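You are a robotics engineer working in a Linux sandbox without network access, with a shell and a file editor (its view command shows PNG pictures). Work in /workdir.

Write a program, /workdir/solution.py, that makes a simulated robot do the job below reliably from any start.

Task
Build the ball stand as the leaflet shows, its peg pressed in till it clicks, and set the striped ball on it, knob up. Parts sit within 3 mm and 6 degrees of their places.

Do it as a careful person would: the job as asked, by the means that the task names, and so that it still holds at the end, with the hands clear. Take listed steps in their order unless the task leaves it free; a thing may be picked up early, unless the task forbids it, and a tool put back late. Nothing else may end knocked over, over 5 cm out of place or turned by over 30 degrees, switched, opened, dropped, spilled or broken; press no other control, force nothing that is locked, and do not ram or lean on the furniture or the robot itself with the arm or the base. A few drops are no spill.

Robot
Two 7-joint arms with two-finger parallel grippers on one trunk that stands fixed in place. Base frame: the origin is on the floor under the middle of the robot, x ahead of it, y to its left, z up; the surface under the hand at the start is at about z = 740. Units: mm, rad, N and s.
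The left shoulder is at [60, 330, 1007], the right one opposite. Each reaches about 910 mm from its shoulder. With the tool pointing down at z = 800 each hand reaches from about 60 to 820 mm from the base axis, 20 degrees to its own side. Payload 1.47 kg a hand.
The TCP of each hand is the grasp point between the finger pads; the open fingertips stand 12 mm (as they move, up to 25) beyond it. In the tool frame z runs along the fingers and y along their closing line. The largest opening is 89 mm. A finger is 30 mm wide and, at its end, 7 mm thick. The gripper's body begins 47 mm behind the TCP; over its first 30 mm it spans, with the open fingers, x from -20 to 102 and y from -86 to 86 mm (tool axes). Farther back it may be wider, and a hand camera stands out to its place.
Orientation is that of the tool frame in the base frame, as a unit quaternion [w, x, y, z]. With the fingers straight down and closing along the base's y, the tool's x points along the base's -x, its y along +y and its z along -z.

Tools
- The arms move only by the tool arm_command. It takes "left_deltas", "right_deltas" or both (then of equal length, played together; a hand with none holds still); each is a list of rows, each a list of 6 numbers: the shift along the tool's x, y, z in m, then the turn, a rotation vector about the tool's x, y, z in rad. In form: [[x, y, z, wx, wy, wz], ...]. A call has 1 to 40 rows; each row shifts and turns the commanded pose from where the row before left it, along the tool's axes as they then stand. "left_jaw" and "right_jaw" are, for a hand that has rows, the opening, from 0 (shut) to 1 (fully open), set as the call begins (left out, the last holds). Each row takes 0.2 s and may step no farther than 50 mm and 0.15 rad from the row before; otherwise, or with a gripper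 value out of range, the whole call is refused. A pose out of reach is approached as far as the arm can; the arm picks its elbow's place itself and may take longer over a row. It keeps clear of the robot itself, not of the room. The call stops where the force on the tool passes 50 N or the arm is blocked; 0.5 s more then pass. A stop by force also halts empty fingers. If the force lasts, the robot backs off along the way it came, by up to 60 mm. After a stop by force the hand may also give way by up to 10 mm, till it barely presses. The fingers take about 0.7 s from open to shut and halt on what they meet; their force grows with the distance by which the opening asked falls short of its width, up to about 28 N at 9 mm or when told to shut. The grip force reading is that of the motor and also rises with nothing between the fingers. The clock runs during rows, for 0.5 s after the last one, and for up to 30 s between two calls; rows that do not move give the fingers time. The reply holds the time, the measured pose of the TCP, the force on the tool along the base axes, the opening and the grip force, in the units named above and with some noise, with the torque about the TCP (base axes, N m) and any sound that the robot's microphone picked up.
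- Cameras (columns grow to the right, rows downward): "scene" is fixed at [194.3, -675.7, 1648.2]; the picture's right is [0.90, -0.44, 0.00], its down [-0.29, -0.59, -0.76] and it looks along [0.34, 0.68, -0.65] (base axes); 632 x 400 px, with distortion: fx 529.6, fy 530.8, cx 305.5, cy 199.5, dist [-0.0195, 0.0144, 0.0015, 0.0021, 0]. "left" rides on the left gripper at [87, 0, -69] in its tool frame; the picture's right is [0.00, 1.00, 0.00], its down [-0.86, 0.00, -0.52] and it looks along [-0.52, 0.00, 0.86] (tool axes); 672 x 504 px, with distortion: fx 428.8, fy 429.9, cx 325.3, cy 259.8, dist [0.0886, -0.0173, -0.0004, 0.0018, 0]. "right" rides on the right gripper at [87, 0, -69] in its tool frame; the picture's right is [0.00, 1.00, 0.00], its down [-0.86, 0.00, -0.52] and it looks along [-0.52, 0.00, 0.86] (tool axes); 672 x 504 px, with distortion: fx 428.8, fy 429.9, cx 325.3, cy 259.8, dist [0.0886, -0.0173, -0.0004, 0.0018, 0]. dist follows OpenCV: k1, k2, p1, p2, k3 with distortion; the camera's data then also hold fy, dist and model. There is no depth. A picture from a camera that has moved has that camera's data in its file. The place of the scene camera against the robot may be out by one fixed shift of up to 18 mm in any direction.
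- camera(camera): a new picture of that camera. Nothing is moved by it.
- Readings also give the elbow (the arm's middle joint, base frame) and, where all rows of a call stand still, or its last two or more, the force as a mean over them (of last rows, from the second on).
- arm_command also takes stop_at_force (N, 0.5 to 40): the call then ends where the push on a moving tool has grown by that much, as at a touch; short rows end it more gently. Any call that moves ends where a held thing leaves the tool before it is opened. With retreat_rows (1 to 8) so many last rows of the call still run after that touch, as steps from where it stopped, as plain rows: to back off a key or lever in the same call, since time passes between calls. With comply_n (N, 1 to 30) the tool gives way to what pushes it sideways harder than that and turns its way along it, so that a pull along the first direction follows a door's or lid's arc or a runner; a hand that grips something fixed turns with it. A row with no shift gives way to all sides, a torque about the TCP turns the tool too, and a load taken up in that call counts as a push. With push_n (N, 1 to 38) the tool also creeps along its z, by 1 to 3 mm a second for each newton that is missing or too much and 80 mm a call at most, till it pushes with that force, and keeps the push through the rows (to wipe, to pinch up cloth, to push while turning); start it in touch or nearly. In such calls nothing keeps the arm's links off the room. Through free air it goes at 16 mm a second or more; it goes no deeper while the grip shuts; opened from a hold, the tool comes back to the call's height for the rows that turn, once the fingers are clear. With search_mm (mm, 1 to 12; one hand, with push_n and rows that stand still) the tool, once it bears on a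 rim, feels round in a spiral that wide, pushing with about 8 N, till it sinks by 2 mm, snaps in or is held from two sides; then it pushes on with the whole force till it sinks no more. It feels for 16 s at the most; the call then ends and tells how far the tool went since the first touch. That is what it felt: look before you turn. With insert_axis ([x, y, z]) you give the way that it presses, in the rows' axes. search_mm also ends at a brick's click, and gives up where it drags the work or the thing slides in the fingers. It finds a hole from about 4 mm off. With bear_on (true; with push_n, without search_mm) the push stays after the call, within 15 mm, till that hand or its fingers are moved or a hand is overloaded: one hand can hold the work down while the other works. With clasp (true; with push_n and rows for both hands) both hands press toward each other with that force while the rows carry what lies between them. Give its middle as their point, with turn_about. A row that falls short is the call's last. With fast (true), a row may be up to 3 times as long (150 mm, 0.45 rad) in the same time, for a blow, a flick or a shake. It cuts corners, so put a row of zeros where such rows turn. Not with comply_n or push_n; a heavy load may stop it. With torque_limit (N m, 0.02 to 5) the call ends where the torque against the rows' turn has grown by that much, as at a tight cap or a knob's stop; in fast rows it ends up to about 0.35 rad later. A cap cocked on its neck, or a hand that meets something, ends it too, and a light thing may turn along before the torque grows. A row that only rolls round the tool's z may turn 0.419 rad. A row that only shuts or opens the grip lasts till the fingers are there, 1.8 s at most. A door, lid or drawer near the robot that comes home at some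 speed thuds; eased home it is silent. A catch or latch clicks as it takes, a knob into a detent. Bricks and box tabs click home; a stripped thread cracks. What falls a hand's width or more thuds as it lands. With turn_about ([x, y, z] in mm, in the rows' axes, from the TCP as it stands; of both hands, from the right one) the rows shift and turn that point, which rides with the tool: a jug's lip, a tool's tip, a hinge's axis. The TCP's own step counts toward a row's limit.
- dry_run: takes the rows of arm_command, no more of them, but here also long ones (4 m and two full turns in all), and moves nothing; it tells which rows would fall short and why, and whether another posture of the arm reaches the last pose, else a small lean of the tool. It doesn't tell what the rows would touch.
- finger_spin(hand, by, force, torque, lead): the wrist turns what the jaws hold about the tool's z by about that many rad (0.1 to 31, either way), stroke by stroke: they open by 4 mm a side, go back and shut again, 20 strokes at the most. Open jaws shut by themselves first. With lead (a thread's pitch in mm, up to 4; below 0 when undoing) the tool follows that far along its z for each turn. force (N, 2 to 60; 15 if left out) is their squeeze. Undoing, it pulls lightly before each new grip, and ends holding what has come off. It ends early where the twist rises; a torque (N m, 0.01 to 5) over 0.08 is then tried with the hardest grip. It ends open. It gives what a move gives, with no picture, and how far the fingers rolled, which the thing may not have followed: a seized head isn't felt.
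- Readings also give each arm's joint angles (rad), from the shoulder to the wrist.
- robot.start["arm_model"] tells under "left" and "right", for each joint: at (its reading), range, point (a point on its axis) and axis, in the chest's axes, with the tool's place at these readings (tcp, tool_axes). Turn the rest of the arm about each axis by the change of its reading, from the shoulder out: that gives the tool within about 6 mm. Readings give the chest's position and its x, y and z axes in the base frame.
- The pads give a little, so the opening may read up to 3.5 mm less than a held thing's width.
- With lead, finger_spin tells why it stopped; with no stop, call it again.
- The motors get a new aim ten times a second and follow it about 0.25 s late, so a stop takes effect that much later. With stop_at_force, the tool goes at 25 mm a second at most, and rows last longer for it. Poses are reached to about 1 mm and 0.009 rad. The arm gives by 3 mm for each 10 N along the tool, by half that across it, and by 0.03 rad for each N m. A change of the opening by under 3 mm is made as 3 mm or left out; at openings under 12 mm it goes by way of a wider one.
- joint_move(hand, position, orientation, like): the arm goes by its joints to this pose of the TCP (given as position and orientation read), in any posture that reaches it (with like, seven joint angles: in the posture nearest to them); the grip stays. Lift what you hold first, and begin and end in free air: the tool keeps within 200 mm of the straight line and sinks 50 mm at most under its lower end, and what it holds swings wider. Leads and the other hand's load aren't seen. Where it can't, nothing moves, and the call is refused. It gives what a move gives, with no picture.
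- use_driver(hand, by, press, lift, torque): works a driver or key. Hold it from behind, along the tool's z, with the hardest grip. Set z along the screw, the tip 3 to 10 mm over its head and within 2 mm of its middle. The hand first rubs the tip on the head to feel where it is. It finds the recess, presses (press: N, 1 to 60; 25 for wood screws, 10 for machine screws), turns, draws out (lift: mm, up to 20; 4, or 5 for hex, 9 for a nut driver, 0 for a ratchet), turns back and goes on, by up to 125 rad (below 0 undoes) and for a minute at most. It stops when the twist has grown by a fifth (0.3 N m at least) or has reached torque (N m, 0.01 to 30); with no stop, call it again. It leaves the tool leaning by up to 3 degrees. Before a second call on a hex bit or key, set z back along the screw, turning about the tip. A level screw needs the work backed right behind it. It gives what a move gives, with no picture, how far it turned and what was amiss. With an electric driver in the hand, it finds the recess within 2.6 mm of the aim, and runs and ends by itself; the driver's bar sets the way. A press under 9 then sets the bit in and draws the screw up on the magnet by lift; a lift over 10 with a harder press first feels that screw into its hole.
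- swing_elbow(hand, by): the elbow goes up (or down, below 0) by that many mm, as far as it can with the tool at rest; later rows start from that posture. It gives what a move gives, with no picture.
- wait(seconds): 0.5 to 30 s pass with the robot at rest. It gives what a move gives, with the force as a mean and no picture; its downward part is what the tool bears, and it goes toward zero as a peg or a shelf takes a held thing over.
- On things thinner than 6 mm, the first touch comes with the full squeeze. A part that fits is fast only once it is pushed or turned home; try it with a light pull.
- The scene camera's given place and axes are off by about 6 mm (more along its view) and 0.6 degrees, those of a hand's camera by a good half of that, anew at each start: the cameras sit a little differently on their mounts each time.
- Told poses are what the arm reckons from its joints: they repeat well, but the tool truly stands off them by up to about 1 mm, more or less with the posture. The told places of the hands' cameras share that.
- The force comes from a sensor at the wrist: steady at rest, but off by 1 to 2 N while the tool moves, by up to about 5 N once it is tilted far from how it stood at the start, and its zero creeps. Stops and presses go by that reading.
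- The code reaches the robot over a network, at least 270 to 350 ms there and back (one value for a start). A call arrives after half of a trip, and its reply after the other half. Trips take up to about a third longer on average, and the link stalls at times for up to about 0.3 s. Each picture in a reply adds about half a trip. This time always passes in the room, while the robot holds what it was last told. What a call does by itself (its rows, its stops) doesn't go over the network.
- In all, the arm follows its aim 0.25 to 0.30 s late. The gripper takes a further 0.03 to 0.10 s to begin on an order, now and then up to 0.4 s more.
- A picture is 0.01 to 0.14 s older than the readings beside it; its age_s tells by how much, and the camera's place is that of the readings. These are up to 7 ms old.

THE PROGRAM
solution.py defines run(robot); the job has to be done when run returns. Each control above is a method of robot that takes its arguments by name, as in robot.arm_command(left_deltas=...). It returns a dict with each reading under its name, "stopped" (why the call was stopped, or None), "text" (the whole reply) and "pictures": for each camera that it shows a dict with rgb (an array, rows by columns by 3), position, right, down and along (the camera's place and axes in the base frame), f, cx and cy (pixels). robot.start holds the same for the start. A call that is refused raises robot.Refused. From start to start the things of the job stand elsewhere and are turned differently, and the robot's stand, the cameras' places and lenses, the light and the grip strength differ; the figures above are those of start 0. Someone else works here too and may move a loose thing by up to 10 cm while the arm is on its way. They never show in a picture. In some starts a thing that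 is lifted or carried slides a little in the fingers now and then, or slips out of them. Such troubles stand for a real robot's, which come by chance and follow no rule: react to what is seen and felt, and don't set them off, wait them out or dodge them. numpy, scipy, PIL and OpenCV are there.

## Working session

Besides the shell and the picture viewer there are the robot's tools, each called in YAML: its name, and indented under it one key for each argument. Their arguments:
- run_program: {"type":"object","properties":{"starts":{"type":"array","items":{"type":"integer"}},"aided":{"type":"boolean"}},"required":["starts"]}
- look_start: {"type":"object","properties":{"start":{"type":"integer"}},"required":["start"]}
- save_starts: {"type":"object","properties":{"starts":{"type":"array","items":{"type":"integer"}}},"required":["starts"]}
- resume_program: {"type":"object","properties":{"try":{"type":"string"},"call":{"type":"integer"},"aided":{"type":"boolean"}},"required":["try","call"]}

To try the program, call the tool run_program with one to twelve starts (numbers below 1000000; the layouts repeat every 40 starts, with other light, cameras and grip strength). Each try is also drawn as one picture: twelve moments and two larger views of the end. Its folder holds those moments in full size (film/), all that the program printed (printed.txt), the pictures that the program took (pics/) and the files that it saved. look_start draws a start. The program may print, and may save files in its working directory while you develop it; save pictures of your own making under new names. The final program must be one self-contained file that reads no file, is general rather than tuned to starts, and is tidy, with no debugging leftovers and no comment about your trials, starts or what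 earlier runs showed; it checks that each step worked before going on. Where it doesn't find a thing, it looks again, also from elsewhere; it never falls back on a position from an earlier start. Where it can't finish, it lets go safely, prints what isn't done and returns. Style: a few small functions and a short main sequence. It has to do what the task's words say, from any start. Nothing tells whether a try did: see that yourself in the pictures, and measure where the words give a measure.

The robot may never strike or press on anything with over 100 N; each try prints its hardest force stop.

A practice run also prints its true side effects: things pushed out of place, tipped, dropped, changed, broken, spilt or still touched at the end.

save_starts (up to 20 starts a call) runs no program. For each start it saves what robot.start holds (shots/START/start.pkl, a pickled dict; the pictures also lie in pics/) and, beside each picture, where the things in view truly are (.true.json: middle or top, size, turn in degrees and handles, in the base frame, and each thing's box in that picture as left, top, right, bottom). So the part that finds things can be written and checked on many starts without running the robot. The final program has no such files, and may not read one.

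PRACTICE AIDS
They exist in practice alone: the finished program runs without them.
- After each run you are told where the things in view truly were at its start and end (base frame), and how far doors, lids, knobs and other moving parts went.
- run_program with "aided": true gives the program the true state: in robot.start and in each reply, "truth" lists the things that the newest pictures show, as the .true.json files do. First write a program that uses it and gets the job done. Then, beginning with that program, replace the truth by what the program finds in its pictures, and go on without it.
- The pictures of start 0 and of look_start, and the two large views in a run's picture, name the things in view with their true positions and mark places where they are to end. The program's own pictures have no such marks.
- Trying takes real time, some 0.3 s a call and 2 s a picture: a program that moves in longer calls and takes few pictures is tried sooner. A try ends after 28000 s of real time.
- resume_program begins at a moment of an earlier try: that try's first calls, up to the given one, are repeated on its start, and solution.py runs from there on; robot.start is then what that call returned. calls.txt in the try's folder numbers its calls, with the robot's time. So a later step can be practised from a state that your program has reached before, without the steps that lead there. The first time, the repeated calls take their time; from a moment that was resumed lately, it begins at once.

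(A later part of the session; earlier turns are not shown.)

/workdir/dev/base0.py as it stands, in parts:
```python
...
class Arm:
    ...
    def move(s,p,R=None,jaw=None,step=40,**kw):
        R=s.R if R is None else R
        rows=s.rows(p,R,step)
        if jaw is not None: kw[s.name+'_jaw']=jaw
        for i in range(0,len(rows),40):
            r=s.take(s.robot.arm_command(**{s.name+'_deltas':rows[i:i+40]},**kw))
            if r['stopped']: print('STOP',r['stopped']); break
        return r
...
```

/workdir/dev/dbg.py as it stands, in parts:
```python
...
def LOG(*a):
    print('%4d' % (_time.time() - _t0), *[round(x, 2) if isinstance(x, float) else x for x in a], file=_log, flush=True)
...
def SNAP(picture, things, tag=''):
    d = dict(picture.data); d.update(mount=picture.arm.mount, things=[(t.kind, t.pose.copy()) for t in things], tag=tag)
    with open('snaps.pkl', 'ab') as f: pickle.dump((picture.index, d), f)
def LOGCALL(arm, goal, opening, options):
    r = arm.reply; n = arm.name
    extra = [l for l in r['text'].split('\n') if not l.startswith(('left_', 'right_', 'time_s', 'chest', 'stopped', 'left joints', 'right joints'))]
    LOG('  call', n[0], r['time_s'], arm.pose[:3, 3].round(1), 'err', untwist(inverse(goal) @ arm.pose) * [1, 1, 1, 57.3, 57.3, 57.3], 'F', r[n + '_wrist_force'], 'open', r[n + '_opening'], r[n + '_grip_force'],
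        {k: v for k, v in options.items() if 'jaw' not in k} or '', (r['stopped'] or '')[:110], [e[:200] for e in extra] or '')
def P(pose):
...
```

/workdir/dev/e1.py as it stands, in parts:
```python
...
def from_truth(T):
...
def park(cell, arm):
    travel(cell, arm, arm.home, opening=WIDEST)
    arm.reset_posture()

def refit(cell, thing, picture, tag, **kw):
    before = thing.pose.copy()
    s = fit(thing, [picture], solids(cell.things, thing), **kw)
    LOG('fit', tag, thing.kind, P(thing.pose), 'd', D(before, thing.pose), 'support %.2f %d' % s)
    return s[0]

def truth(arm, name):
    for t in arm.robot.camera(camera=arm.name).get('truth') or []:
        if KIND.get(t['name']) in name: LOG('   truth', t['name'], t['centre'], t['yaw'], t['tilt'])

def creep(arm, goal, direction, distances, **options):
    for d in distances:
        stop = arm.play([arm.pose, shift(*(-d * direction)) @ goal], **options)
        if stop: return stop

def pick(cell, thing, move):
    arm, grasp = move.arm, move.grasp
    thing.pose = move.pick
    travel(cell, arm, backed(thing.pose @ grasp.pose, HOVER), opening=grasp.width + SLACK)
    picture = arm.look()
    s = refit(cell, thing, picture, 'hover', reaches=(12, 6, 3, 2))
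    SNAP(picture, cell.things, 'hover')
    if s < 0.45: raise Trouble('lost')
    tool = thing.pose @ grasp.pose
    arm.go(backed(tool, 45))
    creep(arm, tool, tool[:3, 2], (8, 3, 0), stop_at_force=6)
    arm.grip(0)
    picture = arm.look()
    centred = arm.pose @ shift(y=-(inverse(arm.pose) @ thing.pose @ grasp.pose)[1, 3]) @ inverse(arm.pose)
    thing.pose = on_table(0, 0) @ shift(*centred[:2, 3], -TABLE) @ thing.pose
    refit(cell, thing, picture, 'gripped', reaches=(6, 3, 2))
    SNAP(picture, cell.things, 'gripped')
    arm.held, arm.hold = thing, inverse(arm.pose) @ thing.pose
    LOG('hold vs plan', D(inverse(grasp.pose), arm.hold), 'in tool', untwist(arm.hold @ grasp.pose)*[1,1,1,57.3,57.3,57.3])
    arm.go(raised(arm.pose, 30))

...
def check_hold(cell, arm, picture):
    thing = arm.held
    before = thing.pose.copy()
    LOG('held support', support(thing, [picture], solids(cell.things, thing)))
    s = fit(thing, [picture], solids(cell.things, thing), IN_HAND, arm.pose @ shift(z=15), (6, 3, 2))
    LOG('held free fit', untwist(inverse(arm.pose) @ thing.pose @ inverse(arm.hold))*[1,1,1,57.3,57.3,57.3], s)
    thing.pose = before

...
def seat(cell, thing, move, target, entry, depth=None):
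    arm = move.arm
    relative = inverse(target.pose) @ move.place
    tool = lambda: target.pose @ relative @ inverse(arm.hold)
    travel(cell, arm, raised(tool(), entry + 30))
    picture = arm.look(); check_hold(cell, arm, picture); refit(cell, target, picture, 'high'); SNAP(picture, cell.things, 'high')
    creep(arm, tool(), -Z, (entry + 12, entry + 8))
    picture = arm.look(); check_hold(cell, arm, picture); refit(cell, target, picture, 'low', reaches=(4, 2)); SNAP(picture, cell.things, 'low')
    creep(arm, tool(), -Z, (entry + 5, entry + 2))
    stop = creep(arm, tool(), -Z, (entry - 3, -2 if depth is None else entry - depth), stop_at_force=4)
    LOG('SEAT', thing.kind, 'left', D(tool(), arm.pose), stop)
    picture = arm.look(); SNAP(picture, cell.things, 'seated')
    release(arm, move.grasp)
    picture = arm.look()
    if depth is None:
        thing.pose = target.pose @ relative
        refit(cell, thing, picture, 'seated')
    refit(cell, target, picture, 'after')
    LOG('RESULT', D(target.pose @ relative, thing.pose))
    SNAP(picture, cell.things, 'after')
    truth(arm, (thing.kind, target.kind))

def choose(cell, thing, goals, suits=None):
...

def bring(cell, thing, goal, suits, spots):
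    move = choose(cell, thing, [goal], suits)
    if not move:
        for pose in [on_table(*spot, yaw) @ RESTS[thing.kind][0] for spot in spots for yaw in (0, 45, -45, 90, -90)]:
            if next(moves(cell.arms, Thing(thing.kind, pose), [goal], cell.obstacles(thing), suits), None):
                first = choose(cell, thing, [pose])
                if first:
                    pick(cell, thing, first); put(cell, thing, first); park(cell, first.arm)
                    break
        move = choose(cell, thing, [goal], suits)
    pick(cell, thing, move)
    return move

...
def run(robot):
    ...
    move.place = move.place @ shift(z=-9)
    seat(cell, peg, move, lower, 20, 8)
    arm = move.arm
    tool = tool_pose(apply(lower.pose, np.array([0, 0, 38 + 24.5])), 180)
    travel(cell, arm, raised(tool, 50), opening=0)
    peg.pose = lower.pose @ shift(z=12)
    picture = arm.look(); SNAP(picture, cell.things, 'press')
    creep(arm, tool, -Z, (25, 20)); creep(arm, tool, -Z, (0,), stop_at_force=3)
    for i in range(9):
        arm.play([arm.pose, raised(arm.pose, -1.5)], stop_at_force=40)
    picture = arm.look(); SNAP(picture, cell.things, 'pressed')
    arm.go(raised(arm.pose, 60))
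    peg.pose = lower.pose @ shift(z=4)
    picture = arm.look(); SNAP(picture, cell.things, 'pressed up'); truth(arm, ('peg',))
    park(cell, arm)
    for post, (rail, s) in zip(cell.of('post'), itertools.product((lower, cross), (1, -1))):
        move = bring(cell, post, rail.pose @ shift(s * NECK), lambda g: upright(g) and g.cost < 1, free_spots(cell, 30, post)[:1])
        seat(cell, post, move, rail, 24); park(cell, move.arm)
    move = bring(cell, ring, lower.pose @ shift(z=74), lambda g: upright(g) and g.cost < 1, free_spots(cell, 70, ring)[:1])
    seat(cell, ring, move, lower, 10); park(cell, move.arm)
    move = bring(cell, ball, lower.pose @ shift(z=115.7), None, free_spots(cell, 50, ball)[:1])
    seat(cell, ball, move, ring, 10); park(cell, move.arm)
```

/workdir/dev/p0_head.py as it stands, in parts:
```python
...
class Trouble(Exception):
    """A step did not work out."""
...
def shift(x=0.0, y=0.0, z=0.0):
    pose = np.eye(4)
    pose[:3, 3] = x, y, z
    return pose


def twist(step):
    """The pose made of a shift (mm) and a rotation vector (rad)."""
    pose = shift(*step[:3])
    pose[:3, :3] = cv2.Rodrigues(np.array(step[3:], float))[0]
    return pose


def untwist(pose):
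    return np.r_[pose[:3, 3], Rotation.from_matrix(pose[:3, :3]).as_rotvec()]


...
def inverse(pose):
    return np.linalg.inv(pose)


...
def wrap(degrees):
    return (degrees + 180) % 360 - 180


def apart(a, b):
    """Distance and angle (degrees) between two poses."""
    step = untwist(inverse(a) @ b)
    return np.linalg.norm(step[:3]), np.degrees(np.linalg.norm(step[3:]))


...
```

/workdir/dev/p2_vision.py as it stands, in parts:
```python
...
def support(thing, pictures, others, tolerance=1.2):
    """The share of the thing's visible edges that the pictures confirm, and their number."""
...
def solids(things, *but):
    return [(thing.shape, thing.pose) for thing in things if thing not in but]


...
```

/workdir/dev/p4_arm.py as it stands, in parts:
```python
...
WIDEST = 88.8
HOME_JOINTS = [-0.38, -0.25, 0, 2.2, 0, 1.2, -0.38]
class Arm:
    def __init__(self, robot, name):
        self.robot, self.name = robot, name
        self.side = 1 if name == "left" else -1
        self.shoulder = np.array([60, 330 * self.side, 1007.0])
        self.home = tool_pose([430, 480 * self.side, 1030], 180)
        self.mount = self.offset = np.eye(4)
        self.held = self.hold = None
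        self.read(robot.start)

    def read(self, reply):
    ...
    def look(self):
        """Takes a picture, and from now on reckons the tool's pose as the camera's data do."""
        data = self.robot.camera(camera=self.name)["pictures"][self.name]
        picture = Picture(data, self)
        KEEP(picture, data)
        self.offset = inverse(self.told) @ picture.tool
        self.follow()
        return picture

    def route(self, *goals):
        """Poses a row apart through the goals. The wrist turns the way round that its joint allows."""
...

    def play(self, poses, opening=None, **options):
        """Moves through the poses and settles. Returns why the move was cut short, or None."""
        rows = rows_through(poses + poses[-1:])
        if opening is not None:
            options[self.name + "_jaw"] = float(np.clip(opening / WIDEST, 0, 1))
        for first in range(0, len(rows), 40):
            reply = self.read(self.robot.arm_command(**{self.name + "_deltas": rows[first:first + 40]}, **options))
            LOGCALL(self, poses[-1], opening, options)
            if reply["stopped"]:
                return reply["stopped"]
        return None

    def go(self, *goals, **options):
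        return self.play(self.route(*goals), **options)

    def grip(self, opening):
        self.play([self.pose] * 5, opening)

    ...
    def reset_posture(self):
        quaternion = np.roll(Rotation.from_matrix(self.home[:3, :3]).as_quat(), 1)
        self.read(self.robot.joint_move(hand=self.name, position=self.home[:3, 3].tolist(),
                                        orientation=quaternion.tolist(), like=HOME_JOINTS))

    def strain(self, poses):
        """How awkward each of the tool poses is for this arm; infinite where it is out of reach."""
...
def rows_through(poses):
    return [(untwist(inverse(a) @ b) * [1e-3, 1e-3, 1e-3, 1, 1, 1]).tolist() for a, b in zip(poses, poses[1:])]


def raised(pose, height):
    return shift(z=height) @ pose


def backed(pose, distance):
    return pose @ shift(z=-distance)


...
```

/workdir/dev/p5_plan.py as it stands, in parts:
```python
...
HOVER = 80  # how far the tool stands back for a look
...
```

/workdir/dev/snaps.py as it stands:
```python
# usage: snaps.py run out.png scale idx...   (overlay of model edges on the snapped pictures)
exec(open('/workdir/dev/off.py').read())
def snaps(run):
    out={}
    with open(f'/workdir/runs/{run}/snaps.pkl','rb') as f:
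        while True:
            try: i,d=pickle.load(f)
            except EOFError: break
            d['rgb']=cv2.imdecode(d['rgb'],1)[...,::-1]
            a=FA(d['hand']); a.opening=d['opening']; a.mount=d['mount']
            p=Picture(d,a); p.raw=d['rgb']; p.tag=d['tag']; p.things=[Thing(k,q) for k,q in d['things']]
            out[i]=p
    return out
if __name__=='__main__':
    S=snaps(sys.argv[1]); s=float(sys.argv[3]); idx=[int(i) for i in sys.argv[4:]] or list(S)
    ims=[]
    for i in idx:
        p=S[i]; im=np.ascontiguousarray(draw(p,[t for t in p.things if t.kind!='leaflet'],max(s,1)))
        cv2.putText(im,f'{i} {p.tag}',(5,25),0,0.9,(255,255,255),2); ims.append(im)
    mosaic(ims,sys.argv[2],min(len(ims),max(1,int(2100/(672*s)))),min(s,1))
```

```bash
cd /workdir; python - <<'E'
s=open('dev/p4_arm.py').read()
s=s.replace('''        self.mount = self.offset = np.eye(4)
''','''        self.mount = self.offset = self.lead = np.eye(4)
''')
s=s.replace('''        data = self.robot.camera(camera=self.name)["pictures"][self.name]
''','''        reply = self.robot.camera(camera=self.name); TRUTH(reply)
        data = reply["pictures"][self.name]
''')
a=s.index('    def play(self'); b=s.index('    def go(self')
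s=s[:a]+'''    def play(self, poses, opening=None, **options):
        """Moves through the poses and settles. Returns why the move was cut short, or None."""
        rows = rows_through([self.pose @ self.lead, *poses, poses[-1]])
        if opening is not None:
            options[self.name + "_jaw"] = float(np.clip(opening / WIDEST, 0, 1))
        stopped = None
        while rows and not stopped:
            stopped = self.read(self.robot.arm_command(**{self.name + "_deltas": rows[:40]}, **options))["stopped"]
            rows = rows[40:]
        LOGCALL(self, poses[-1], opening, options)
        # The arm lands in small steps, so only a part of a small miss is made good by the next move.
        distance, degrees = apart(self.pose, poses[-1])
        kept = [0.6 * (distance < 2.5 and not stopped)] * 3 + [degrees < 0.7] * 3
        self.lead = twist(untwist(inverse(self.pose) @ poses[-1]) * kept)
        return stopped

'''+s[b:]
s=s.replace('return self.play(self.route(*goals), **options)','return self.play(self.route(*goals)[1:], **options)')
s=s.replace('self.play([self.pose] * 5, opening)','self.play([self.pose @ self.lead] * 4, opening)')
s=s.replace('''like=HOME_JOINTS))
''','''like=HOME_JOINTS))
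        self.lead = np.eye(4)
''')
open('dev/p4_arm.py','w').write(s)
s=open('dev/dbg.py').read()
s+='''_seen = {}
def TRUTH(reply):
    for t in reply.get('truth') or []:
        old = _seen.setdefault(t['name'], [])
        if not any(np.linalg.norm(np.subtract(o['centre'], t['centre'])) < 1.5 and abs(o['tilt'] - t['tilt']) < 1.5 and abs(wrap(o['yaw'] - t['yaw'])) < 1.5 for o in old):
            if len(_pics) > 14: LOG('   TRUTH', t['name'], t['centre'], t['yaw'], t['tilt'])
            old.append(t)
    _truth[0] = reply.get('truth')
'''
s=s.replace("""'F', r[n + '_wrist_force'], 'open', r[n + '_opening'], r[n + '_grip_force'],
        {k: v for k, v in options.items() if 'jaw' not in k} or '', (r['stopped'] or '')[:110]""","""'F', r[n + '_wrist_force'], 'open', r[n + '_opening'], r[n + '_grip_force'],
        ' '.join(str(v) for k, v in options.items() if 'jaw' not in k), (r['stopped'] or '').replace('the force on the tool changed by as much as was asked', 'touch').split('; the commanded')[0][:200]""")
s=s.replace("untwist(inverse(goal) @ arm.pose) * [1, 1, 1, 57.3, 57.3, 57.3], 'F'","(untwist(inverse(goal) @ arm.pose) * [1, 1, 1, 57.3, 57.3, 57.3]).round(1), 'F'")
open('dev/dbg.py','w').write(s)
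s=open('dev/e1.py').read()
s=s.replace("arm.play([arm.pose, shift(*(-d * direction)) @ goal], **options)","arm.play([shift(*(-d * direction)) @ goal], **options)")
s=s.replace("arm.play([arm.pose, raised(arm.pose, -1.5)], stop_at_force=40)","arm.play([raised(p0, -1.5 * (i + 1))], stop_at_force=40); arm.lead = inverse(arm.pose) @ raised(p0, -1.5 * (i + 1))")
s=s.replace("    for i in range(9):\n","    p0 = arm.pose\n    for i in range(16):\n        if arm.reply[arm.name + '_wrist_force'][2] > 34: break\n")
s=s.replace('''    creep(arm, tool, tool[:3, 2], (8, 3, 0), stop_at_force=6)
    arm.grip(0)
''','''    creep(arm, tool, tool[:3, 2], (6, 0), stop_at_force=6)
    picture = arm.look()
    s = refit(cell, thing, picture, 'before grip', reaches=(6, 3, 2))
    SNAP(picture, cell.things, 'before')
    if s < 0.3:
        arm.go(backed(arm.pose, HOVER)); arm.go(raised(arm.pose, 60)); arm.look()
        new = [t for t in from_truth(_truth[0]) if t.kind == thing.kind]
        thing.pose = min(new, key=lambda t: apart(t.pose, thing.pose)[0] + 1000 * any(apart(t.pose, o.pose)[0] < 5 for o in cell.things if o is not thing)).pose
        park(cell, arm)
        raise Trouble('moved')
    arm.grip(0)
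''')
s=s.replace('''def bring(cell, thing, goal, suits, spots):
''','''def bring(*a):
    try: return bring_(*a)
    except Trouble as e:
        LOG(e); return bring_(*a)

def bring_(cell, thing, goal, suits, spots):
''')
s=s.replace("    truth(arm, (thing.kind, target.kind))\n","").replace("; truth(arm, ('peg',))","")
s=s.replace("LOG('held support', support(thing, [picture], solids(cell.things, thing)))","s0 = support(thing, [picture], solids(cell.things, thing))[0]")
s=s.replace("57.3,57.3,57.3], s)","57.3,57.3,57.3], float(s0), float(s[0]), s[1])")
open('dev/e1.py','w').write(s)
E
cat dev/p0_head.py dev/dbg.py dev/p1_shapes.py dev/p2_vision.py dev/p4_arm.py dev/p5_plan.py dev/e1.py > solution.py; python -c "import py_compile;py_compile.compile('solution.py')"
```

```text
(no output)
```

run_program:
  starts: [3]
  aided: true

```text
start 3: the program ran to its end; ended at 522 s after 298 calls; force stops 0; side effects: none; picture: runs/011_start3/film.png
truly, at the start (base frame, mm): lower rail middle [439.0, 30.0, 752.0], turned -13.0 degrees; cross rail middle [558.0, 333.0, 752.0], turned -17.0 degrees; slotted post middle [557.0, 178.0, 782.0], turned 11.0 degrees; slotted post middle [459.0, 144.0, 782.0], turned -92.0 degrees; slotted post middle [520.0, 208.0, 782.0], turned -78.0 degrees; slotted post middle [518.0, 143.0, 782.0], turned -25.0 degrees; top ring middle [703.0, -203.0, 745.0], turned 177.0 degrees; striped ball middle [410.0, -238.0, 801.0], turned -162.0 degrees; locking peg middle [683.0, -47.0, 748.0], turned 43.0 degrees; peg block middle [525.0, -155.0, 752.0], turned -90.0 degrees; cork ring middle [575.0, -315.0, 747.0], turned -90.0 degrees; leaflet middle [814.0, 303.0, 873.0], turned -97.0 degrees
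truly, at the end (base frame, mm): lower rail middle [407.0, -9.0, 752.0], turned 45.0 degrees; cross rail middle [407.0, -10.0, 752.0], turned -45.0 degrees; slotted post middle [445.0, 29.0, 782.0], turned 45.0 degrees; slotted post middle [369.0, -48.0, 782.0], turned -135.0 degrees; slotted post middle [369.0, 28.0, 782.0], turned -45.0 degrees; slotted post middle [446.0, -48.0, 782.0], turned -45.0 degrees; top ring middle [409.0, -10.0, 824.0], turned -133.0 degrees; striped ball middle [412.0, -9.0, 874.0], turned 154.0 degrees; locking peg middle [407.0, -9.0, 762.0], turned 136.0 degrees; cork ring middle [575.0, -315.0, 747.0], turned -90.0 degrees; peg block middle [525.0, -155.0, 752.0], turned -90.0 degrees
```

```bash
cd /workdir; grep -v "picture" runs/011_start3/log.txt | awk '/move peg/{f=1} f' | grep -E "TRUTH|SEAT|RESULT|fit|try|touch|stopped|\['| 40 |moved|hold" | cut -c1-215
```

```text
 186 try right [689.16 -42.12 769.87] yaw 43.0 tilt 170.0 -> [565.05 -15.05 769.86] yaw -45.0 tilt 170.0 2.4
 191 fit hover peg [670.44 -59.46 748.  ] yaw 18.7 tilt 90.0 d [ 0.    0.1  -1.37  0.28 -0.   -0.  ] support 0.70 157
 197 fit before grip peg [670.25 -60.22 748.  ] yaw 26.1 tilt 90.0 d [-0.   -0.42 -0.66 -0.17 -0.   -0.  ] support 0.59 153
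 200    TRUTH locking peg [683.0, -46.0, 748.0] -43.0 90
 200 fit gripped peg [669.9  -59.77 748.  ] yaw 29.9 tilt 90.0 d [ 0.   -0.24  0.05 -1.   -0.    0.  ] support 0.48 86
 200 hold vs plan [ 0.15 -0.31 -0.03 -1.01 -0.02 -0.17] in tool [-0.06 -0.19  0.14  0.01  0.02 -1.03]
 210    TRUTH locking peg [561.0, -11.0, 778.0] -139.0 90
 210 held free fit [-2.21 -0.03  0.67 -0.    3.56  0.08] 0.59 0.8 80
 216   call r 198.3 [564.9 -14.7 769.6] err [-0.1 -0.3 -1.6 -0.2  0.2 -0.1] F [0.2, 0.1, 0.4] open 15.9 28.5 3 stopped in row 2 (right hand): touch 
 221    TRUTH locking peg [561.0, -11.0, 748.0] 33.0 91
 221 fit put down peg [549.57   2.38 748.  ] yaw -65.0 tilt 90.0 d [ 0.    1.38  0.87  0.39 -0.   -0.  ] support 0.69 157
 226 try right [577.11 -25.54 769.16] yaw 134.6 tilt 130.0 -> [394.93   4.95 792.22] yaw 134.8 tilt 140.0 3.9
 233 fit hover peg [549.48   2.95 748.  ] yaw -48.8 tilt 90.0 d [ 0.    0.34 -0.47  0.22 -0.   -0.  ] support 0.74 155
 238 fit before grip peg [550.04   2.05 748.  ] yaw -47.3 tilt 90.0 d [ 0.   -0.23  1.04 -0.07 -0.    0.  ] support 0.55 159
 242    TRUTH locking peg [561.0, -11.0, 749.0] 12.0 91
 242 fit gripped peg [549.81   2.05 748.  ] yaw -46.6 tilt 90.0 d [ 0.    0.01 -0.16 -0.05 -0.    0.  ] support 0.54 91
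 242 hold vs plan [ 0.12 -0.13  0.11 -0.11  0.08 -0.28] in tool [-0.22  0.04  0.01  0.26  0.08  0.14]
 251    TRUTH locking peg [408.0, -8.0, 811.0] 134.0 1
 251 held free fit [-1.62  0.09  1.68  0.17  0.14 -0.15] 0.64 0.72 90
 251 fit high lower rail [410.16 -12.07 740.  ] yaw 44.7 tilt 0.0 d [-1.21 -1.64  0.    0.   -0.   -0.14] support 0.55 476
 256    TRUTH locking peg [407.0, -11.0, 789.0] 134.0 0
 256 held free fit [-1.66  0.01  1.85  0.05 -0.   -0.04] 0.63 0.7 92
 256 fit low lower rail [409.37 -11.79 740.  ] yaw 44.9 tilt 0.0 d [-0.36  0.76  0.    0.   -0.    0.23] support 0.66 474
 263 SEAT peg left [-8.09  0.41 -9.93  0.18 -0.29 -0.12] None
 265    TRUTH lower rail [407.0, -10.0, 752.0] 45.0 0
 265    TRUTH locking peg [407.0, -10.0, 775.0] 134.0 0
 270    TRUTH locking peg [407.0, -10.0, 777.0] 134.0 1
 271 fit after lower rail [407.84 -10.71 740.  ] yaw 44.9 tilt 0.0 d [-0.32  1.84 -0.    0.    0.    0.01] support 0.73 497
 271 RESULT [ 2.22  0.61 13.43 -0.07 -0.35  0.01]
 283   call r 258.4 [407.7 -10.7 817.6] err [ -0.1  -0.  -15.1  -0.1   0.1   0.1] F [0.2, -0.1, -0.1] open 0.0 20.0 3 stopped in row 1 (right hand): touch 
 284   call r 259.7 [407.7 -10.9 816.5] err [ 0.   0.2 -0.4 -0.   0.1  0. ] F [0.0, -0.2, 0.0] open 0.0 20.4 40  
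 286   call r 261.1 [407.8 -10.8 814.4] err [0.1 0.1 0.2 0.  0.  0. ] F [0.2, 0.0, -0.1] open 0.0 20.3 40  
 288   call r 262.4 [407.9 -10.8 813.7] err [ 0.2  0.1 -0.6 -0.   0.1  0. ] F [0.3, 0.1, 0.3] open 0.0 20.5 40  
 289   call r 263.7 [408.2 -10.7 813. ] err [ 0.5  0.  -1.4  0.1  0.1  0. ] F [0.0, -0.2, 2.7] open 0.0 21.6 40  
 291   call r 265.0 [407.7 -10.4 811.5] err [ 0.  -0.3 -1.4  0.1  0.2  0. ] F [0.3, -0.2, 2.7] open 0.0 22.2 40  
 293   call r 266.3 [408.5 -10.3 810.5] err [ 0.8 -0.4 -1.9  0.1  0.1  0. ] F [-0.3, -0.8, 4.7] open 0.0 22.0 40  
 295   call r 267.7 [408.5 -10.2 810.4] err [ 0.8 -0.5 -3.3  0.1  0.2  0. ] F [-0.1, -0.9, 5.4] open 0.0 22.2 40  
 297   call r 269.0 [408.6 -10.2 809.6] err [ 0.9 -0.5 -4.   0.1  0.2  0. ] F [-0.6, -1.3, 7.2] open 0.0 22.5 40  
 298   call r 270.3 [408.9 -10.2 809.4] err [ 1.2 -0.5 -5.3  0.2  0.2  0. ] F [-1.1, -1.1, 8.6] open 0.0 22.5 40  
 300   call r 271.6 [409.6  -9.3 808.9] err [ 1.9 -1.4 -6.3  0.2  0.3  0. ] F [-1.3, -2.1, 11.9] open 0.0 21.7 40  
 302   call r 272.9 [409.8  -9.1 808.6] err [ 2.1 -1.6 -7.5  0.2  0.3  0. ] F [-1.6, -2.3, 14.0] open 0.0 22.0 40  
 304   call r 274.2 [410.1  -8.5 808.3] err [ 2.4 -2.2 -8.7  0.2  0.3  0. ] F [-2.4, -2.8, 16.0] open 0.0 22.8 40  
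 307   call r 275.6 [410.1  -8.7 807.9] err [ 2.4 -2.  -9.8  0.3  0.5 -0.1] F [-2.1, -2.3, 16.9] open 0.0 22.0 40  
 308   call r 276.9 [409.3 -10.  803.9] err [ 1.6 -0.7 -7.3  0.1  0.2  0. ] F [-2.5, -4.0, 14.0] open 0.0 21.6 40  ['heard: snap']
 310   call r 278.2 [409.3  -9.9 803.9] err [ 1.6 -0.8 -8.8  0.2  0.3  0. ] F [-3.0, -3.8, 17.1] open 0.0 22.0 40  
 313   call r 279.5 [409.4  -9.8 803.9] err [  1.7  -0.9 -10.3   0.2   0.3   0. ] F [-3.6, -4.4, 19.2] open 0.0 21.8 40  
 314    TRUTH cross rail [408.0, -9.0, 752.0] -45.0 1
 314    TRUTH locking peg [408.0, -9.0, 762.0] 136.0 1
 322 try left [557.56 178.73 815.  ] yaw 10.8 tilt 180.0 -> [446.06  27.44 815.  ] yaw 44.9 tilt 180.0 0.0
 327 fit hover post [557.28 178.54 740.  ] yaw -169.3 tilt 0.0 d [ 0.31  0.13 -0.    0.   -0.   -0.11] support 0.92 249
 333 fit before grip post [556.51 178.65 740.  ] yaw -168.9 tilt 0.0 d [ 0.74 -0.26 -0.   -0.    0.    0.34] support 0.77 251
 336 fit gripped post [556.77 178.75 740.  ] yaw -171.0 tilt 0.0 d [-0.27  0.15 -0.   -0.   -0.   -2.08] support 0.75 172
 336 hold vs plan [ 0.72  0.1  -0.34 -0.04 -0.17 -1.71] in tool [-0.49  0.15  0.34  0.04 -0.17  1.71]
 344    TRUTH slotted post [445.0, 27.0, 836.0] 46.0 0
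 344 held free fit [ 0.67  0.01 -0.25 -0.06 -0.45 -0.46] 0.73 0.76 173
 344 fit high lower rail [409.35  -8.2  740.  ] yaw 45.0 tilt 0.0 d [ 2.84  0.71 -0.   -0.    0.    0.06] support 0.93 154
 348    TRUTH slotted post [447.0, 29.0, 814.0] 46.0 0
 349 held free fit [ 0.95  0.02 -0.47  0.02 -0.52  0.15] 0.72 0.76 172
 349 fit low lower rail [409.59  -8.13 740.  ] yaw 45.0 tilt 0.0 d [ 0.22 -0.11 -0.   -0.    0.   -0.  ] support 0.90 119
 359   call l 317.6 [447.8  30.9 815.1] err [ 0.2 -0.4 -1.7 -0.1  0.1  0.3] F [-0.5, -0.7, 0.3] open 18.0 28.0 4 stopped in row 2 (left hand): touch 
 359 SEAT post left [ 0.21 -0.41  0.28 -0.07  0.08  0.25] stopped in row 2 (left hand): the force on the tool changed by as much as was asked; the commanded pose now lies on the row's line, as far along as the tool 
 361    TRUTH lower rail [408.0, -8.0, 752.0] 45.0 0
 361    TRUTH slotted post [446.0, 30.0, 782.0] 46.0 0
 367 fit seated post [447.88  31.32 740.  ] yaw -134.5 tilt 0.0 d [-0.97 -0.81 -0.    0.   -0.    0.49] support 0.88 159
 367 fit after lower rail [409.81  -7.47 740.  ] yaw 45.4 tilt 0.0 d [ 0.62  0.3  -0.   -0.    0.    0.37] support 0.94 263
 367 RESULT [-0.35 -0.16  0.    0.    0.    0.12]
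 371 try left [459.9  145.54 815.  ] yaw -91.6 tilt 180.0 -> [371.88 -45.91 815.  ] yaw -134.6 tilt 180.0 0.0
 376 fit hover post [460.1  145.62 740.  ] yaw 88.5 tilt 0.0 d [ 0.09 -0.2  -0.   -0.   -0.    0.16] support 0.92 249
 384 fit before grip post [459.84 146.81 740.  ] yaw 88.4 tilt 0.0 d [ 1.18  0.29 -0.   -0.    0.   -0.1 ] support 0.77 251
 388 fit gripped post [459.79 147.13 740.  ] yaw 86.6 tilt 0.0 d [ 0.32 -0.27  0.   -0.    0.   -1.84] support 0.66 170
 388 hold vs plan [ 2.12 -0.46 -0.11 -0.15 -0.06 -1.74] in tool [-2.04 -0.27  0.11  0.15 -0.06  1.74]
 399    TRUTH slotted post [370.0, -48.0, 837.0] -133.0 0
 399 held free fit [-0.12  0.6   0.3   0.43  0.34 -0.78] 0.62 0.78 169
 399 fit high lower rail [409.95  -7.05 740.  ] yaw 45.5 tilt 0.0 d [ 0.4   0.2  -0.   -0.   -0.    0.11] support 0.93 157
 405    TRUTH slotted post [370.0, -48.0, 815.0] -133.0 0
 405 held free fit [0.19 0.6  0.09 0.62 0.41 0.13] 0.65 0.81 171
 405 fit low lower rail [409.95  -6.78 740.  ] yaw 45.6 tilt 0.0 d [ 0.19  0.2  -0.    0.   -0.    0.16] support 0.90 111
 414   call l 356.6 [370.6 -46.9 836.6] err [  0.2  -0.  -23.5  -0.2   0.1   0.1] F [-0.2, -0.5, 0.5] open 18.0 27.9 4 stopped in row 1 (left hand): touch 
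 414 SEAT post left [  0.19  -0.05 -21.48  -0.21   0.12   0.14] stopped in row 1 (left hand): the force on the tool changed by as much as was asked; the commanded pose now lies on the row's line, as far along as the
 416    TRUTH slotted post [369.0, -48.0, 803.0] -133.0 1
 421    TRUTH slotted post [369.0, -47.0, 782.0] -135.0 0
 422 fit seated post [369.85 -46.11 740.  ] yaw 45.9 tilt 0.0 d [-2.15  1.17 -0.   -0.    0.    0.29] support 0.91 160
 422 fit after lower rail [407.9   -7.89 740.  ] yaw 45.2 tilt 0.0 d [-2.22  0.69 -0.    0.   -0.   -0.43] support 0.94 172
 422 RESULT [ 0.07  0.07  0.   -0.    0.    0.72]
 429 try left [520.57 208.73 815.  ] yaw -77.9 tilt 180.0 -> [371.95  27.88 815.  ] yaw -45.1 tilt 180.0 0.0
 435 fit hover post [520.43 208.76 740.  ] yaw 102.3 tilt 0.0 d [ 0.06  0.13 -0.   -0.   -0.    0.24] support 0.89 249
 443 fit before grip post [520.41 209.89 740.  ] yaw 101.9 tilt 0.0 d [ 1.1  -0.22 -0.   -0.    0.   -0.42] support 0.74 251
 447 fit gripped post [520.27 209.77 740.  ] yaw 102.2 tilt 0.0 d [-0.08  0.17 -0.   -0.    0.    0.28] support 0.74 171
 447 hold vs plan [ 1.4  -0.12 -0.38 -0.23 -0.14  0.02] in tool [-1.21  0.18  0.38  0.23 -0.14 -0.02]
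 457    TRUTH slotted post [369.0, 28.0, 837.0] -46.0 0
 457 held free fit [-1.34  0.14  1.19  0.14  0.67  0.19] 0.68 0.72 171
 457 fit high cross rail [407.91  -8.73 739.99] yaw 135.0 tilt 0.0 d [ 2.68  0.37 -0.    0.   -0.    0.12] support 0.93 168
 462    TRUTH slotted post [369.0, 27.0, 814.0] -46.0 0
 462 held free fit [-0.27  0.12  0.4   0.17  0.17 -0.19] 0.69 0.73 171
 463 fit low cross rail [408.06  -8.61 739.99] yaw 135.0 tilt 0.0 d [-0.02 -0.2  -0.    0.   -0.   -0.02] support 0.96 114
 470   call l 395.4 [370.6  29.  837.7] err [-0.3  0.1 -1.4 -0.   0.1  0.4] F [-0.3, -0.8, -0.1] open 18.0 27.4 4 stopped in row 2 (left hand): touch 
 470 SEAT post left [ -0.27   0.14 -22.35  -0.03   0.1    0.44] stopped in row 2 (left hand): the force on the tool changed by as much as was asked; the commanded pose now lies on the row's line, as far along as the
 471    TRUTH slotted post [369.0, 28.0, 804.0] -46.0 0
 476    TRUTH slotted post [368.0, 29.0, 782.0] -45.0 0
 476 fit seated post [369.46  29.05 740.  ] yaw 135.1 tilt 0.0 d [-0.08  0.67 -0.   -0.    0.    0.1 ] support 0.90 160
 476 fit after cross rail [408.09  -9.43 739.99] yaw 134.9 tilt 0.0 d [-0.6   0.56  0.   -0.   -0.   -0.07] support 0.95 95
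 476 RESULT [ 0.52  0.17 -0.   -0.    0.    0.17]
 482 try left [518.52 144.38 815.  ] yaw -24.3 tilt 180.0 -> [446.23 -47.66 814.99] yaw -45.1 tilt 180.0 0.0
 489 fit hover post [518.68 144.12 740.  ] yaw 154.7 tilt 0.0 d [-0.25  0.17 -0.    0.   -0.   -1.  ] support 0.92 249
 496 fit before grip post [518.13 144.66 740.  ] yaw 155.0 tilt 0.0 d [ 0.73 -0.26 -0.    0.   -0.    0.29] support 0.79 252
 501 fit gripped post [517.84 143.96 740.  ] yaw 152.2 tilt 0.0 d [-0.04  0.21 -0.    0.   -0.   -2.83] support 0.73 171
 501 hold vs plan [ 1.23  0.06 -0.24 -0.11 -0.04 -2.23] in tool [-1.18  0.21  0.24  0.11 -0.04  2.23]
 510    TRUTH slotted post [445.0, -49.0, 836.0] -44.0 0
 510 held free fit [-0.09 -0.11  0.12 -0.12 -0.05 -0.67] 0.69 0.71 171
 510 fit high cross rail [408.25  -8.27 739.99] yaw 134.9 tilt 0.0 d [ 0.71 -0.93 -0.   -0.   -0.   -0.02] support 0.92 150
 518    TRUTH slotted post [445.0, -48.0, 814.0] -43.0 0
 518 held free fit [ 0.25 -0.13 -0.11 -0.11 -0.17 -0.96] 0.66 0.7 172
 518 fit low cross rail [407.98  -8.32 739.99] yaw 134.9 tilt 0.0 d [ 0.15  0.23 -0.   -0.   -0.   -0.02] support 0.90 108
 526   call l 432.5 [447.1 -47.1 837.3] err [-0.1 -0.  -1.1 -0.1  0.1 -0. ] F [-0.6, -0.4, -0.3] open 18.0 28.5 4 stopped in row 2 (left hand): touch 
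 526 SEAT post left [ -0.08  -0.   -22.07  -0.14   0.05  -0.03] stopped in row 2 (left hand): the force on the tool changed by as much as was asked; the commanded pose now lies on the row's line, as far along as the
 528    TRUTH slotted post [446.0, -48.0, 804.0] -43.0 0
 534    TRUTH slotted post [445.0, -48.0, 782.0] -45.0 0
 534 fit seated post [446.33 -46.86 739.99] yaw 135.2 tilt 0.0 d [-0.37  0.03 -0.   -0.    0.    0.34] support 0.83 160
 534 fit after cross rail [408.06  -8.58 739.99] yaw 134.9 tilt 0.0 d [-0.24  0.13 -0.   -0.   -0.    0.05] support 0.96 189
 534 RESULT [-0.12 -0.05  0.    0.    0.    0.29]
 542 try right [ 666.54 -236.52  766.01] yaw -48.1 tilt 180.0 -> [408.08 -57.89 840.01] yaw 0.2 tilt 180.0 0.0
 550 fit hover top ring [ 703.52 -202.68  740.01] yaw 86.9 tilt 0.0 d [ 0.43  0.26  0.01  0.   -0.    0.01] support 0.70 529
 558 fit before grip top ring [ 703.46 -203.01  740.01] yaw 86.6 tilt 0.0 d [-0.34  0.04  0.    0.    0.   -0.32] support 0.42 349
 564 fit gripped top ring [ 703.97 -203.13  740.01] yaw 86.2 tilt 0.0 d [-0.19 -0.41  0.    0.    0.   -0.36] support 0.39 303
 564 hold vs plan [ 0.17  0.04  0.17 -0.02  0.2  -0.52] in tool [-0.67 -0.16 -0.28 -0.13  0.16  0.52]
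 577    TRUTH top ring [408.0, -8.0, 860.0] -135.0 0
 577 held free fit [ 0.51  0.22 -0.5   0.53  0.03 -0.05] 0.38 0.72 308
 578 fit high lower rail [408.23  -8.76 740.  ] yaw 45.6 tilt 0.0 d [-0.39 -0.85  0.    0.    0.    0.42] support 0.78 64
 585    TRUTH top ring [407.0, -9.0, 838.0] -134.0 0
 585 held free fit [ 0.5   0.23 -0.49  0.54  0.02 -0.05] 0.39 0.72 308
 585 fit low lower rail [409.31 -10.41 740.  ] yaw 47.4 tilt 0.0 d [-0.42 -1.92  0.    0.    0.    1.73] support 0.76 57
 593   call r 472.2 [411.9 -60.4 849.9] err [-0.2 -0.1 -3.2  0.1  0.   0. ] F [0.1, 0.0, 0.2] open 34.5 27.5 4 stopped in row 2 (right hand): touch 
 593 SEAT top ring left [ -0.17  -0.14 -10.17   0.06   0.02   0.02] stopped in row 2 (right hand): the force on the tool changed by as much as was asked; the commanded pose now lies on the row's line, as far along a
 594    TRUTH top ring [409.0, -11.0, 829.0] -132.0 0
 601    TRUTH top ring [409.0, -10.0, 825.0] -133.0 6
 602 fit seated top ring [410.    -8.79 814.  ] yaw 138.2 tilt 0.0 d [ 0.59 -1.66  0.    0.   -0.    0.88] support 0.31 530
 602 fit after lower rail [407.72  -8.79 740.  ] yaw 45.4 tilt 0.0 d [ 0.11  2.27 -0.    0.   -0.   -1.96] support 0.78 89
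 602 RESULT [-1.62 -1.6   0.    0.   -0.    2.85]
 609 try right [ 410. -238.  866.] yaw 18.0 tilt 180.0 -> [407.72  -8.8  933.7 ] yaw -44.6 tilt 180.0 0.0
 615 fit hover ball [ 410.85 -237.48  788.  ] yaw -177.7 tilt 0.0 d [ -0.97  -0.23   0.    -0.    -0.   -15.72] support 0.80 280
 624 fit before grip ball [ 410.57 -238.02  788.  ] yaw -157.7 tilt 0.0 d [ 0.3   0.52  0.   -0.    0.   19.99] support 0.67 237
 629 fit gripped ball [ 410.92 -237.05  788.  ] yaw 178.5 tilt 0.0 d [ -0.3    0.32   0.     0.     0.   -23.77] support 0.65 152
 629 hold vs plan [ 0.29  0.11 -0.36 -0.07  0.1  -3.77] in tool [-0.43  0.2   0.36  0.07  0.1   3.77]
 640    TRUTH striped ball [407.0, -9.0, 908.0] 155.0 1
 640 held free fit [ 0.43 -0.37 -0.75 -0.43 -0.23 -0.  ] 0.62 0.76 151
 640 fit high top ring [410.03  -9.18 814.  ] yaw 137.1 tilt 0.0 d [-0.29  0.27  0.   -0.   -0.   -1.17] support 0.57 243
 648    TRUTH striped ball [407.0, -10.0, 887.0] 154.0 0
 648 held free fit [ 0.4  -0.26 -0.7  -0.36 -0.26 -0.  ] 0.61 0.76 151
 648 fit low top ring [409.94  -9.44 814.  ] yaw 137.5 tilt 0.0 d [-0.11  0.25  0.    0.   -0.    0.41] support 0.55 223
 661   call r 511.2 [409.2  -8.7 940.4] err [ 0.3 -1.3 -8.3  0.1  0.2 -0.1] F [0.2, 0.3, 1.6] open 18.0 28.1 4 stopped in row 2 (right hand): touch 
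 661 SEAT ball left [ 0.28 -1.34 -6.34  0.09  0.21 -0.08] stopped in row 2 (right hand): the force on the tool changed by as much as was asked; the commanded pose now lies on the row's line, as far along as the tool
 663    TRUTH slotted post [444.0, 28.0, 782.0] 45.0 2
 663    TRUTH slotted post [368.0, -49.0, 782.0] -135.0 2
 663    TRUTH slotted post [368.0, 27.0, 782.0] -45.0 3
 663    TRUTH top ring [407.0, -12.0, 825.0] -133.0 5
 663    TRUTH striped ball [408.0, -9.0, 875.0] 154.0 1
 671    TRUTH striped ball [412.0, -9.0, 874.0] 154.0 3
 671 fit seated ball [409.95  -8.59 855.7 ] yaw 141.5 tilt 0.0 d [-1.02 -2.2   0.    0.   -0.    6.92] support 0.40 278
 671 fit after top ring [410.09 -10.21 814.  ] yaw 136.5 tilt 0.0 d [-0.63  0.47  0.   -0.   -0.   -0.98] support 0.70 252
 671 RESULT [-0.35 -2.61 -0.    0.   -0.    7.9 ]
```

View /workdir/runs/011_start3/film.png

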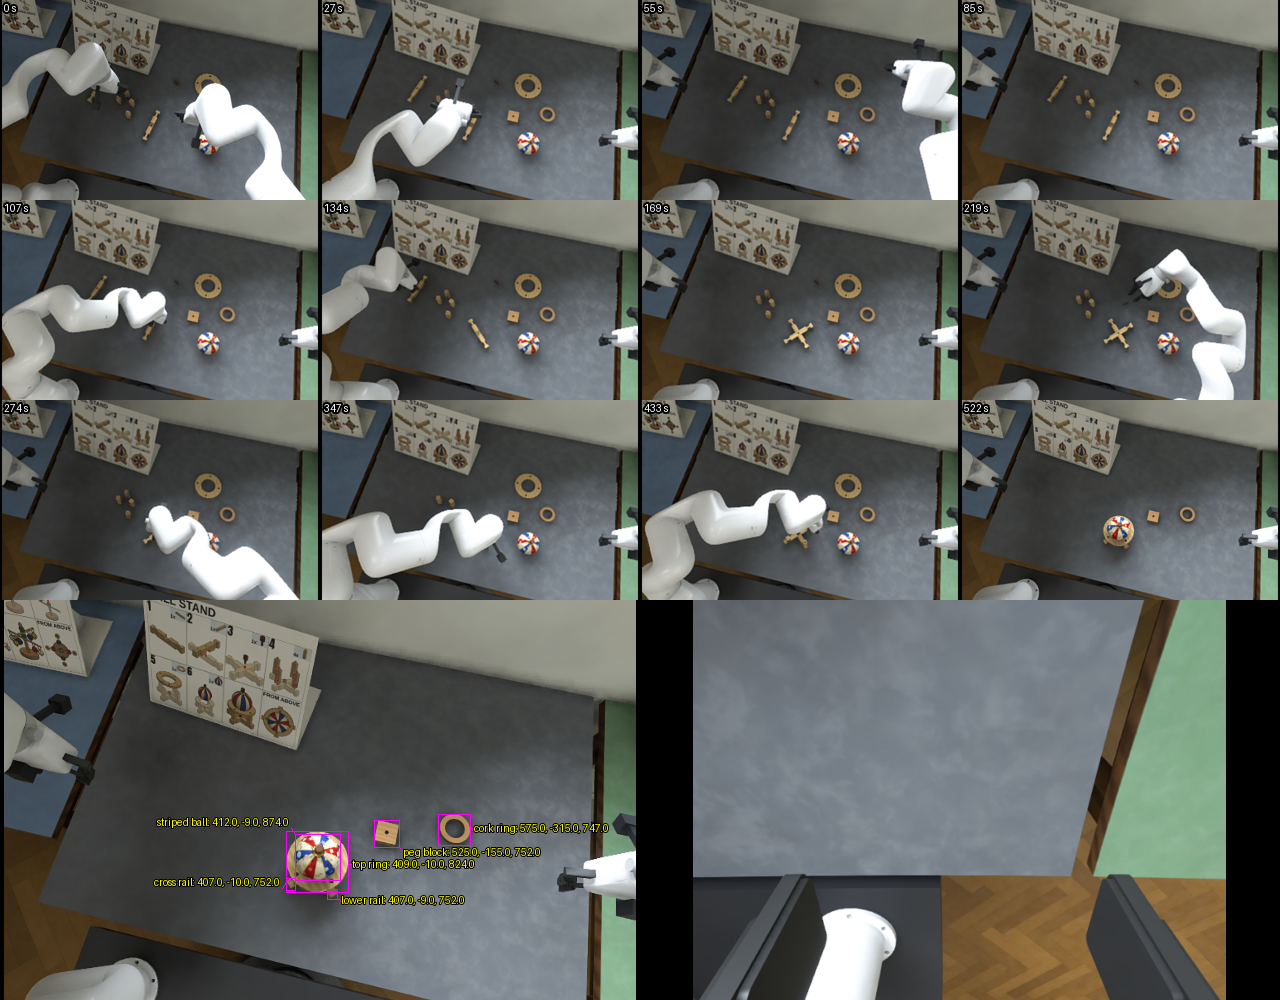

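```bash
cd /workdir; python - <<'E'
import sys; sys.argv=['x']
exec(open('/workdir/dev/snaps.py').read().replace("__name__=='__main__'","0"))
S=snaps('011_start3'); print([(i,p.tag) for i,p in S.items()])
E
grep mount runs/011_start3/log.txt; python dev/snaps.py 011_start3 v/m.png 1 33 35 36 58 60 61 74 75 76
```

```text
[(14, 'hover'), (15, 'before'), (16, 'gripped'), (17, 'put'), (18, 'put down'), (19, 'hover'), (20, 'before'), (21, 'gripped'), (22, 'high'), (23, 'low'), (24, 'seated'), (25, 'after'), (26, 'hover'), (27, 'before'), (28, 'gripped'), (29, 'put'), (30, 'put down'), (31, 'hover'), (32, 'before'), (33, 'gripped'), (34, 'high'), (35, 'low'), (36, 'seated'), (37, 'after'), (38, 'press'), (39, 'pressed'), (40, 'pressed up'), (41, 'hover'), (42, 'before'), (43, 'gripped'), (44, 'high'), (45, 'low'), (46, 'seated'), (47, 'after'), (48, 'hover'), (49, 'before'), (50, 'gripped'), (51, 'high'), (52, 'low'), (53, 'seated'), (54, 'after'), (55, 'hover'), (56, 'before'), (57, 'gripped'), (58, 'high'), (59, 'low'), (60, 'seated'), (61, 'after'), (62, 'hover'), (63, 'before'), (64, 'gripped'), (65, 'high'), (66, 'low'), (67, 'seated'), (68, 'after'), (69, 'hover'), (70, 'before'), (71, 'gripped'), (72, 'high'), (73, 'low'), (74, 'seated'), (75, 'after'), (76, 'hover'), (77, 'before'), (78, 'gripped'), (79, 'high'), (80, 'low'), (81, 'seated'), (82, 'after')]
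  88 mount [ 0.22  2.42 -0.15 -0.16 -0.02  0.21]
  88 mount [-2.12 -1.19  0.27 -0.19  0.07 -0.04]
```

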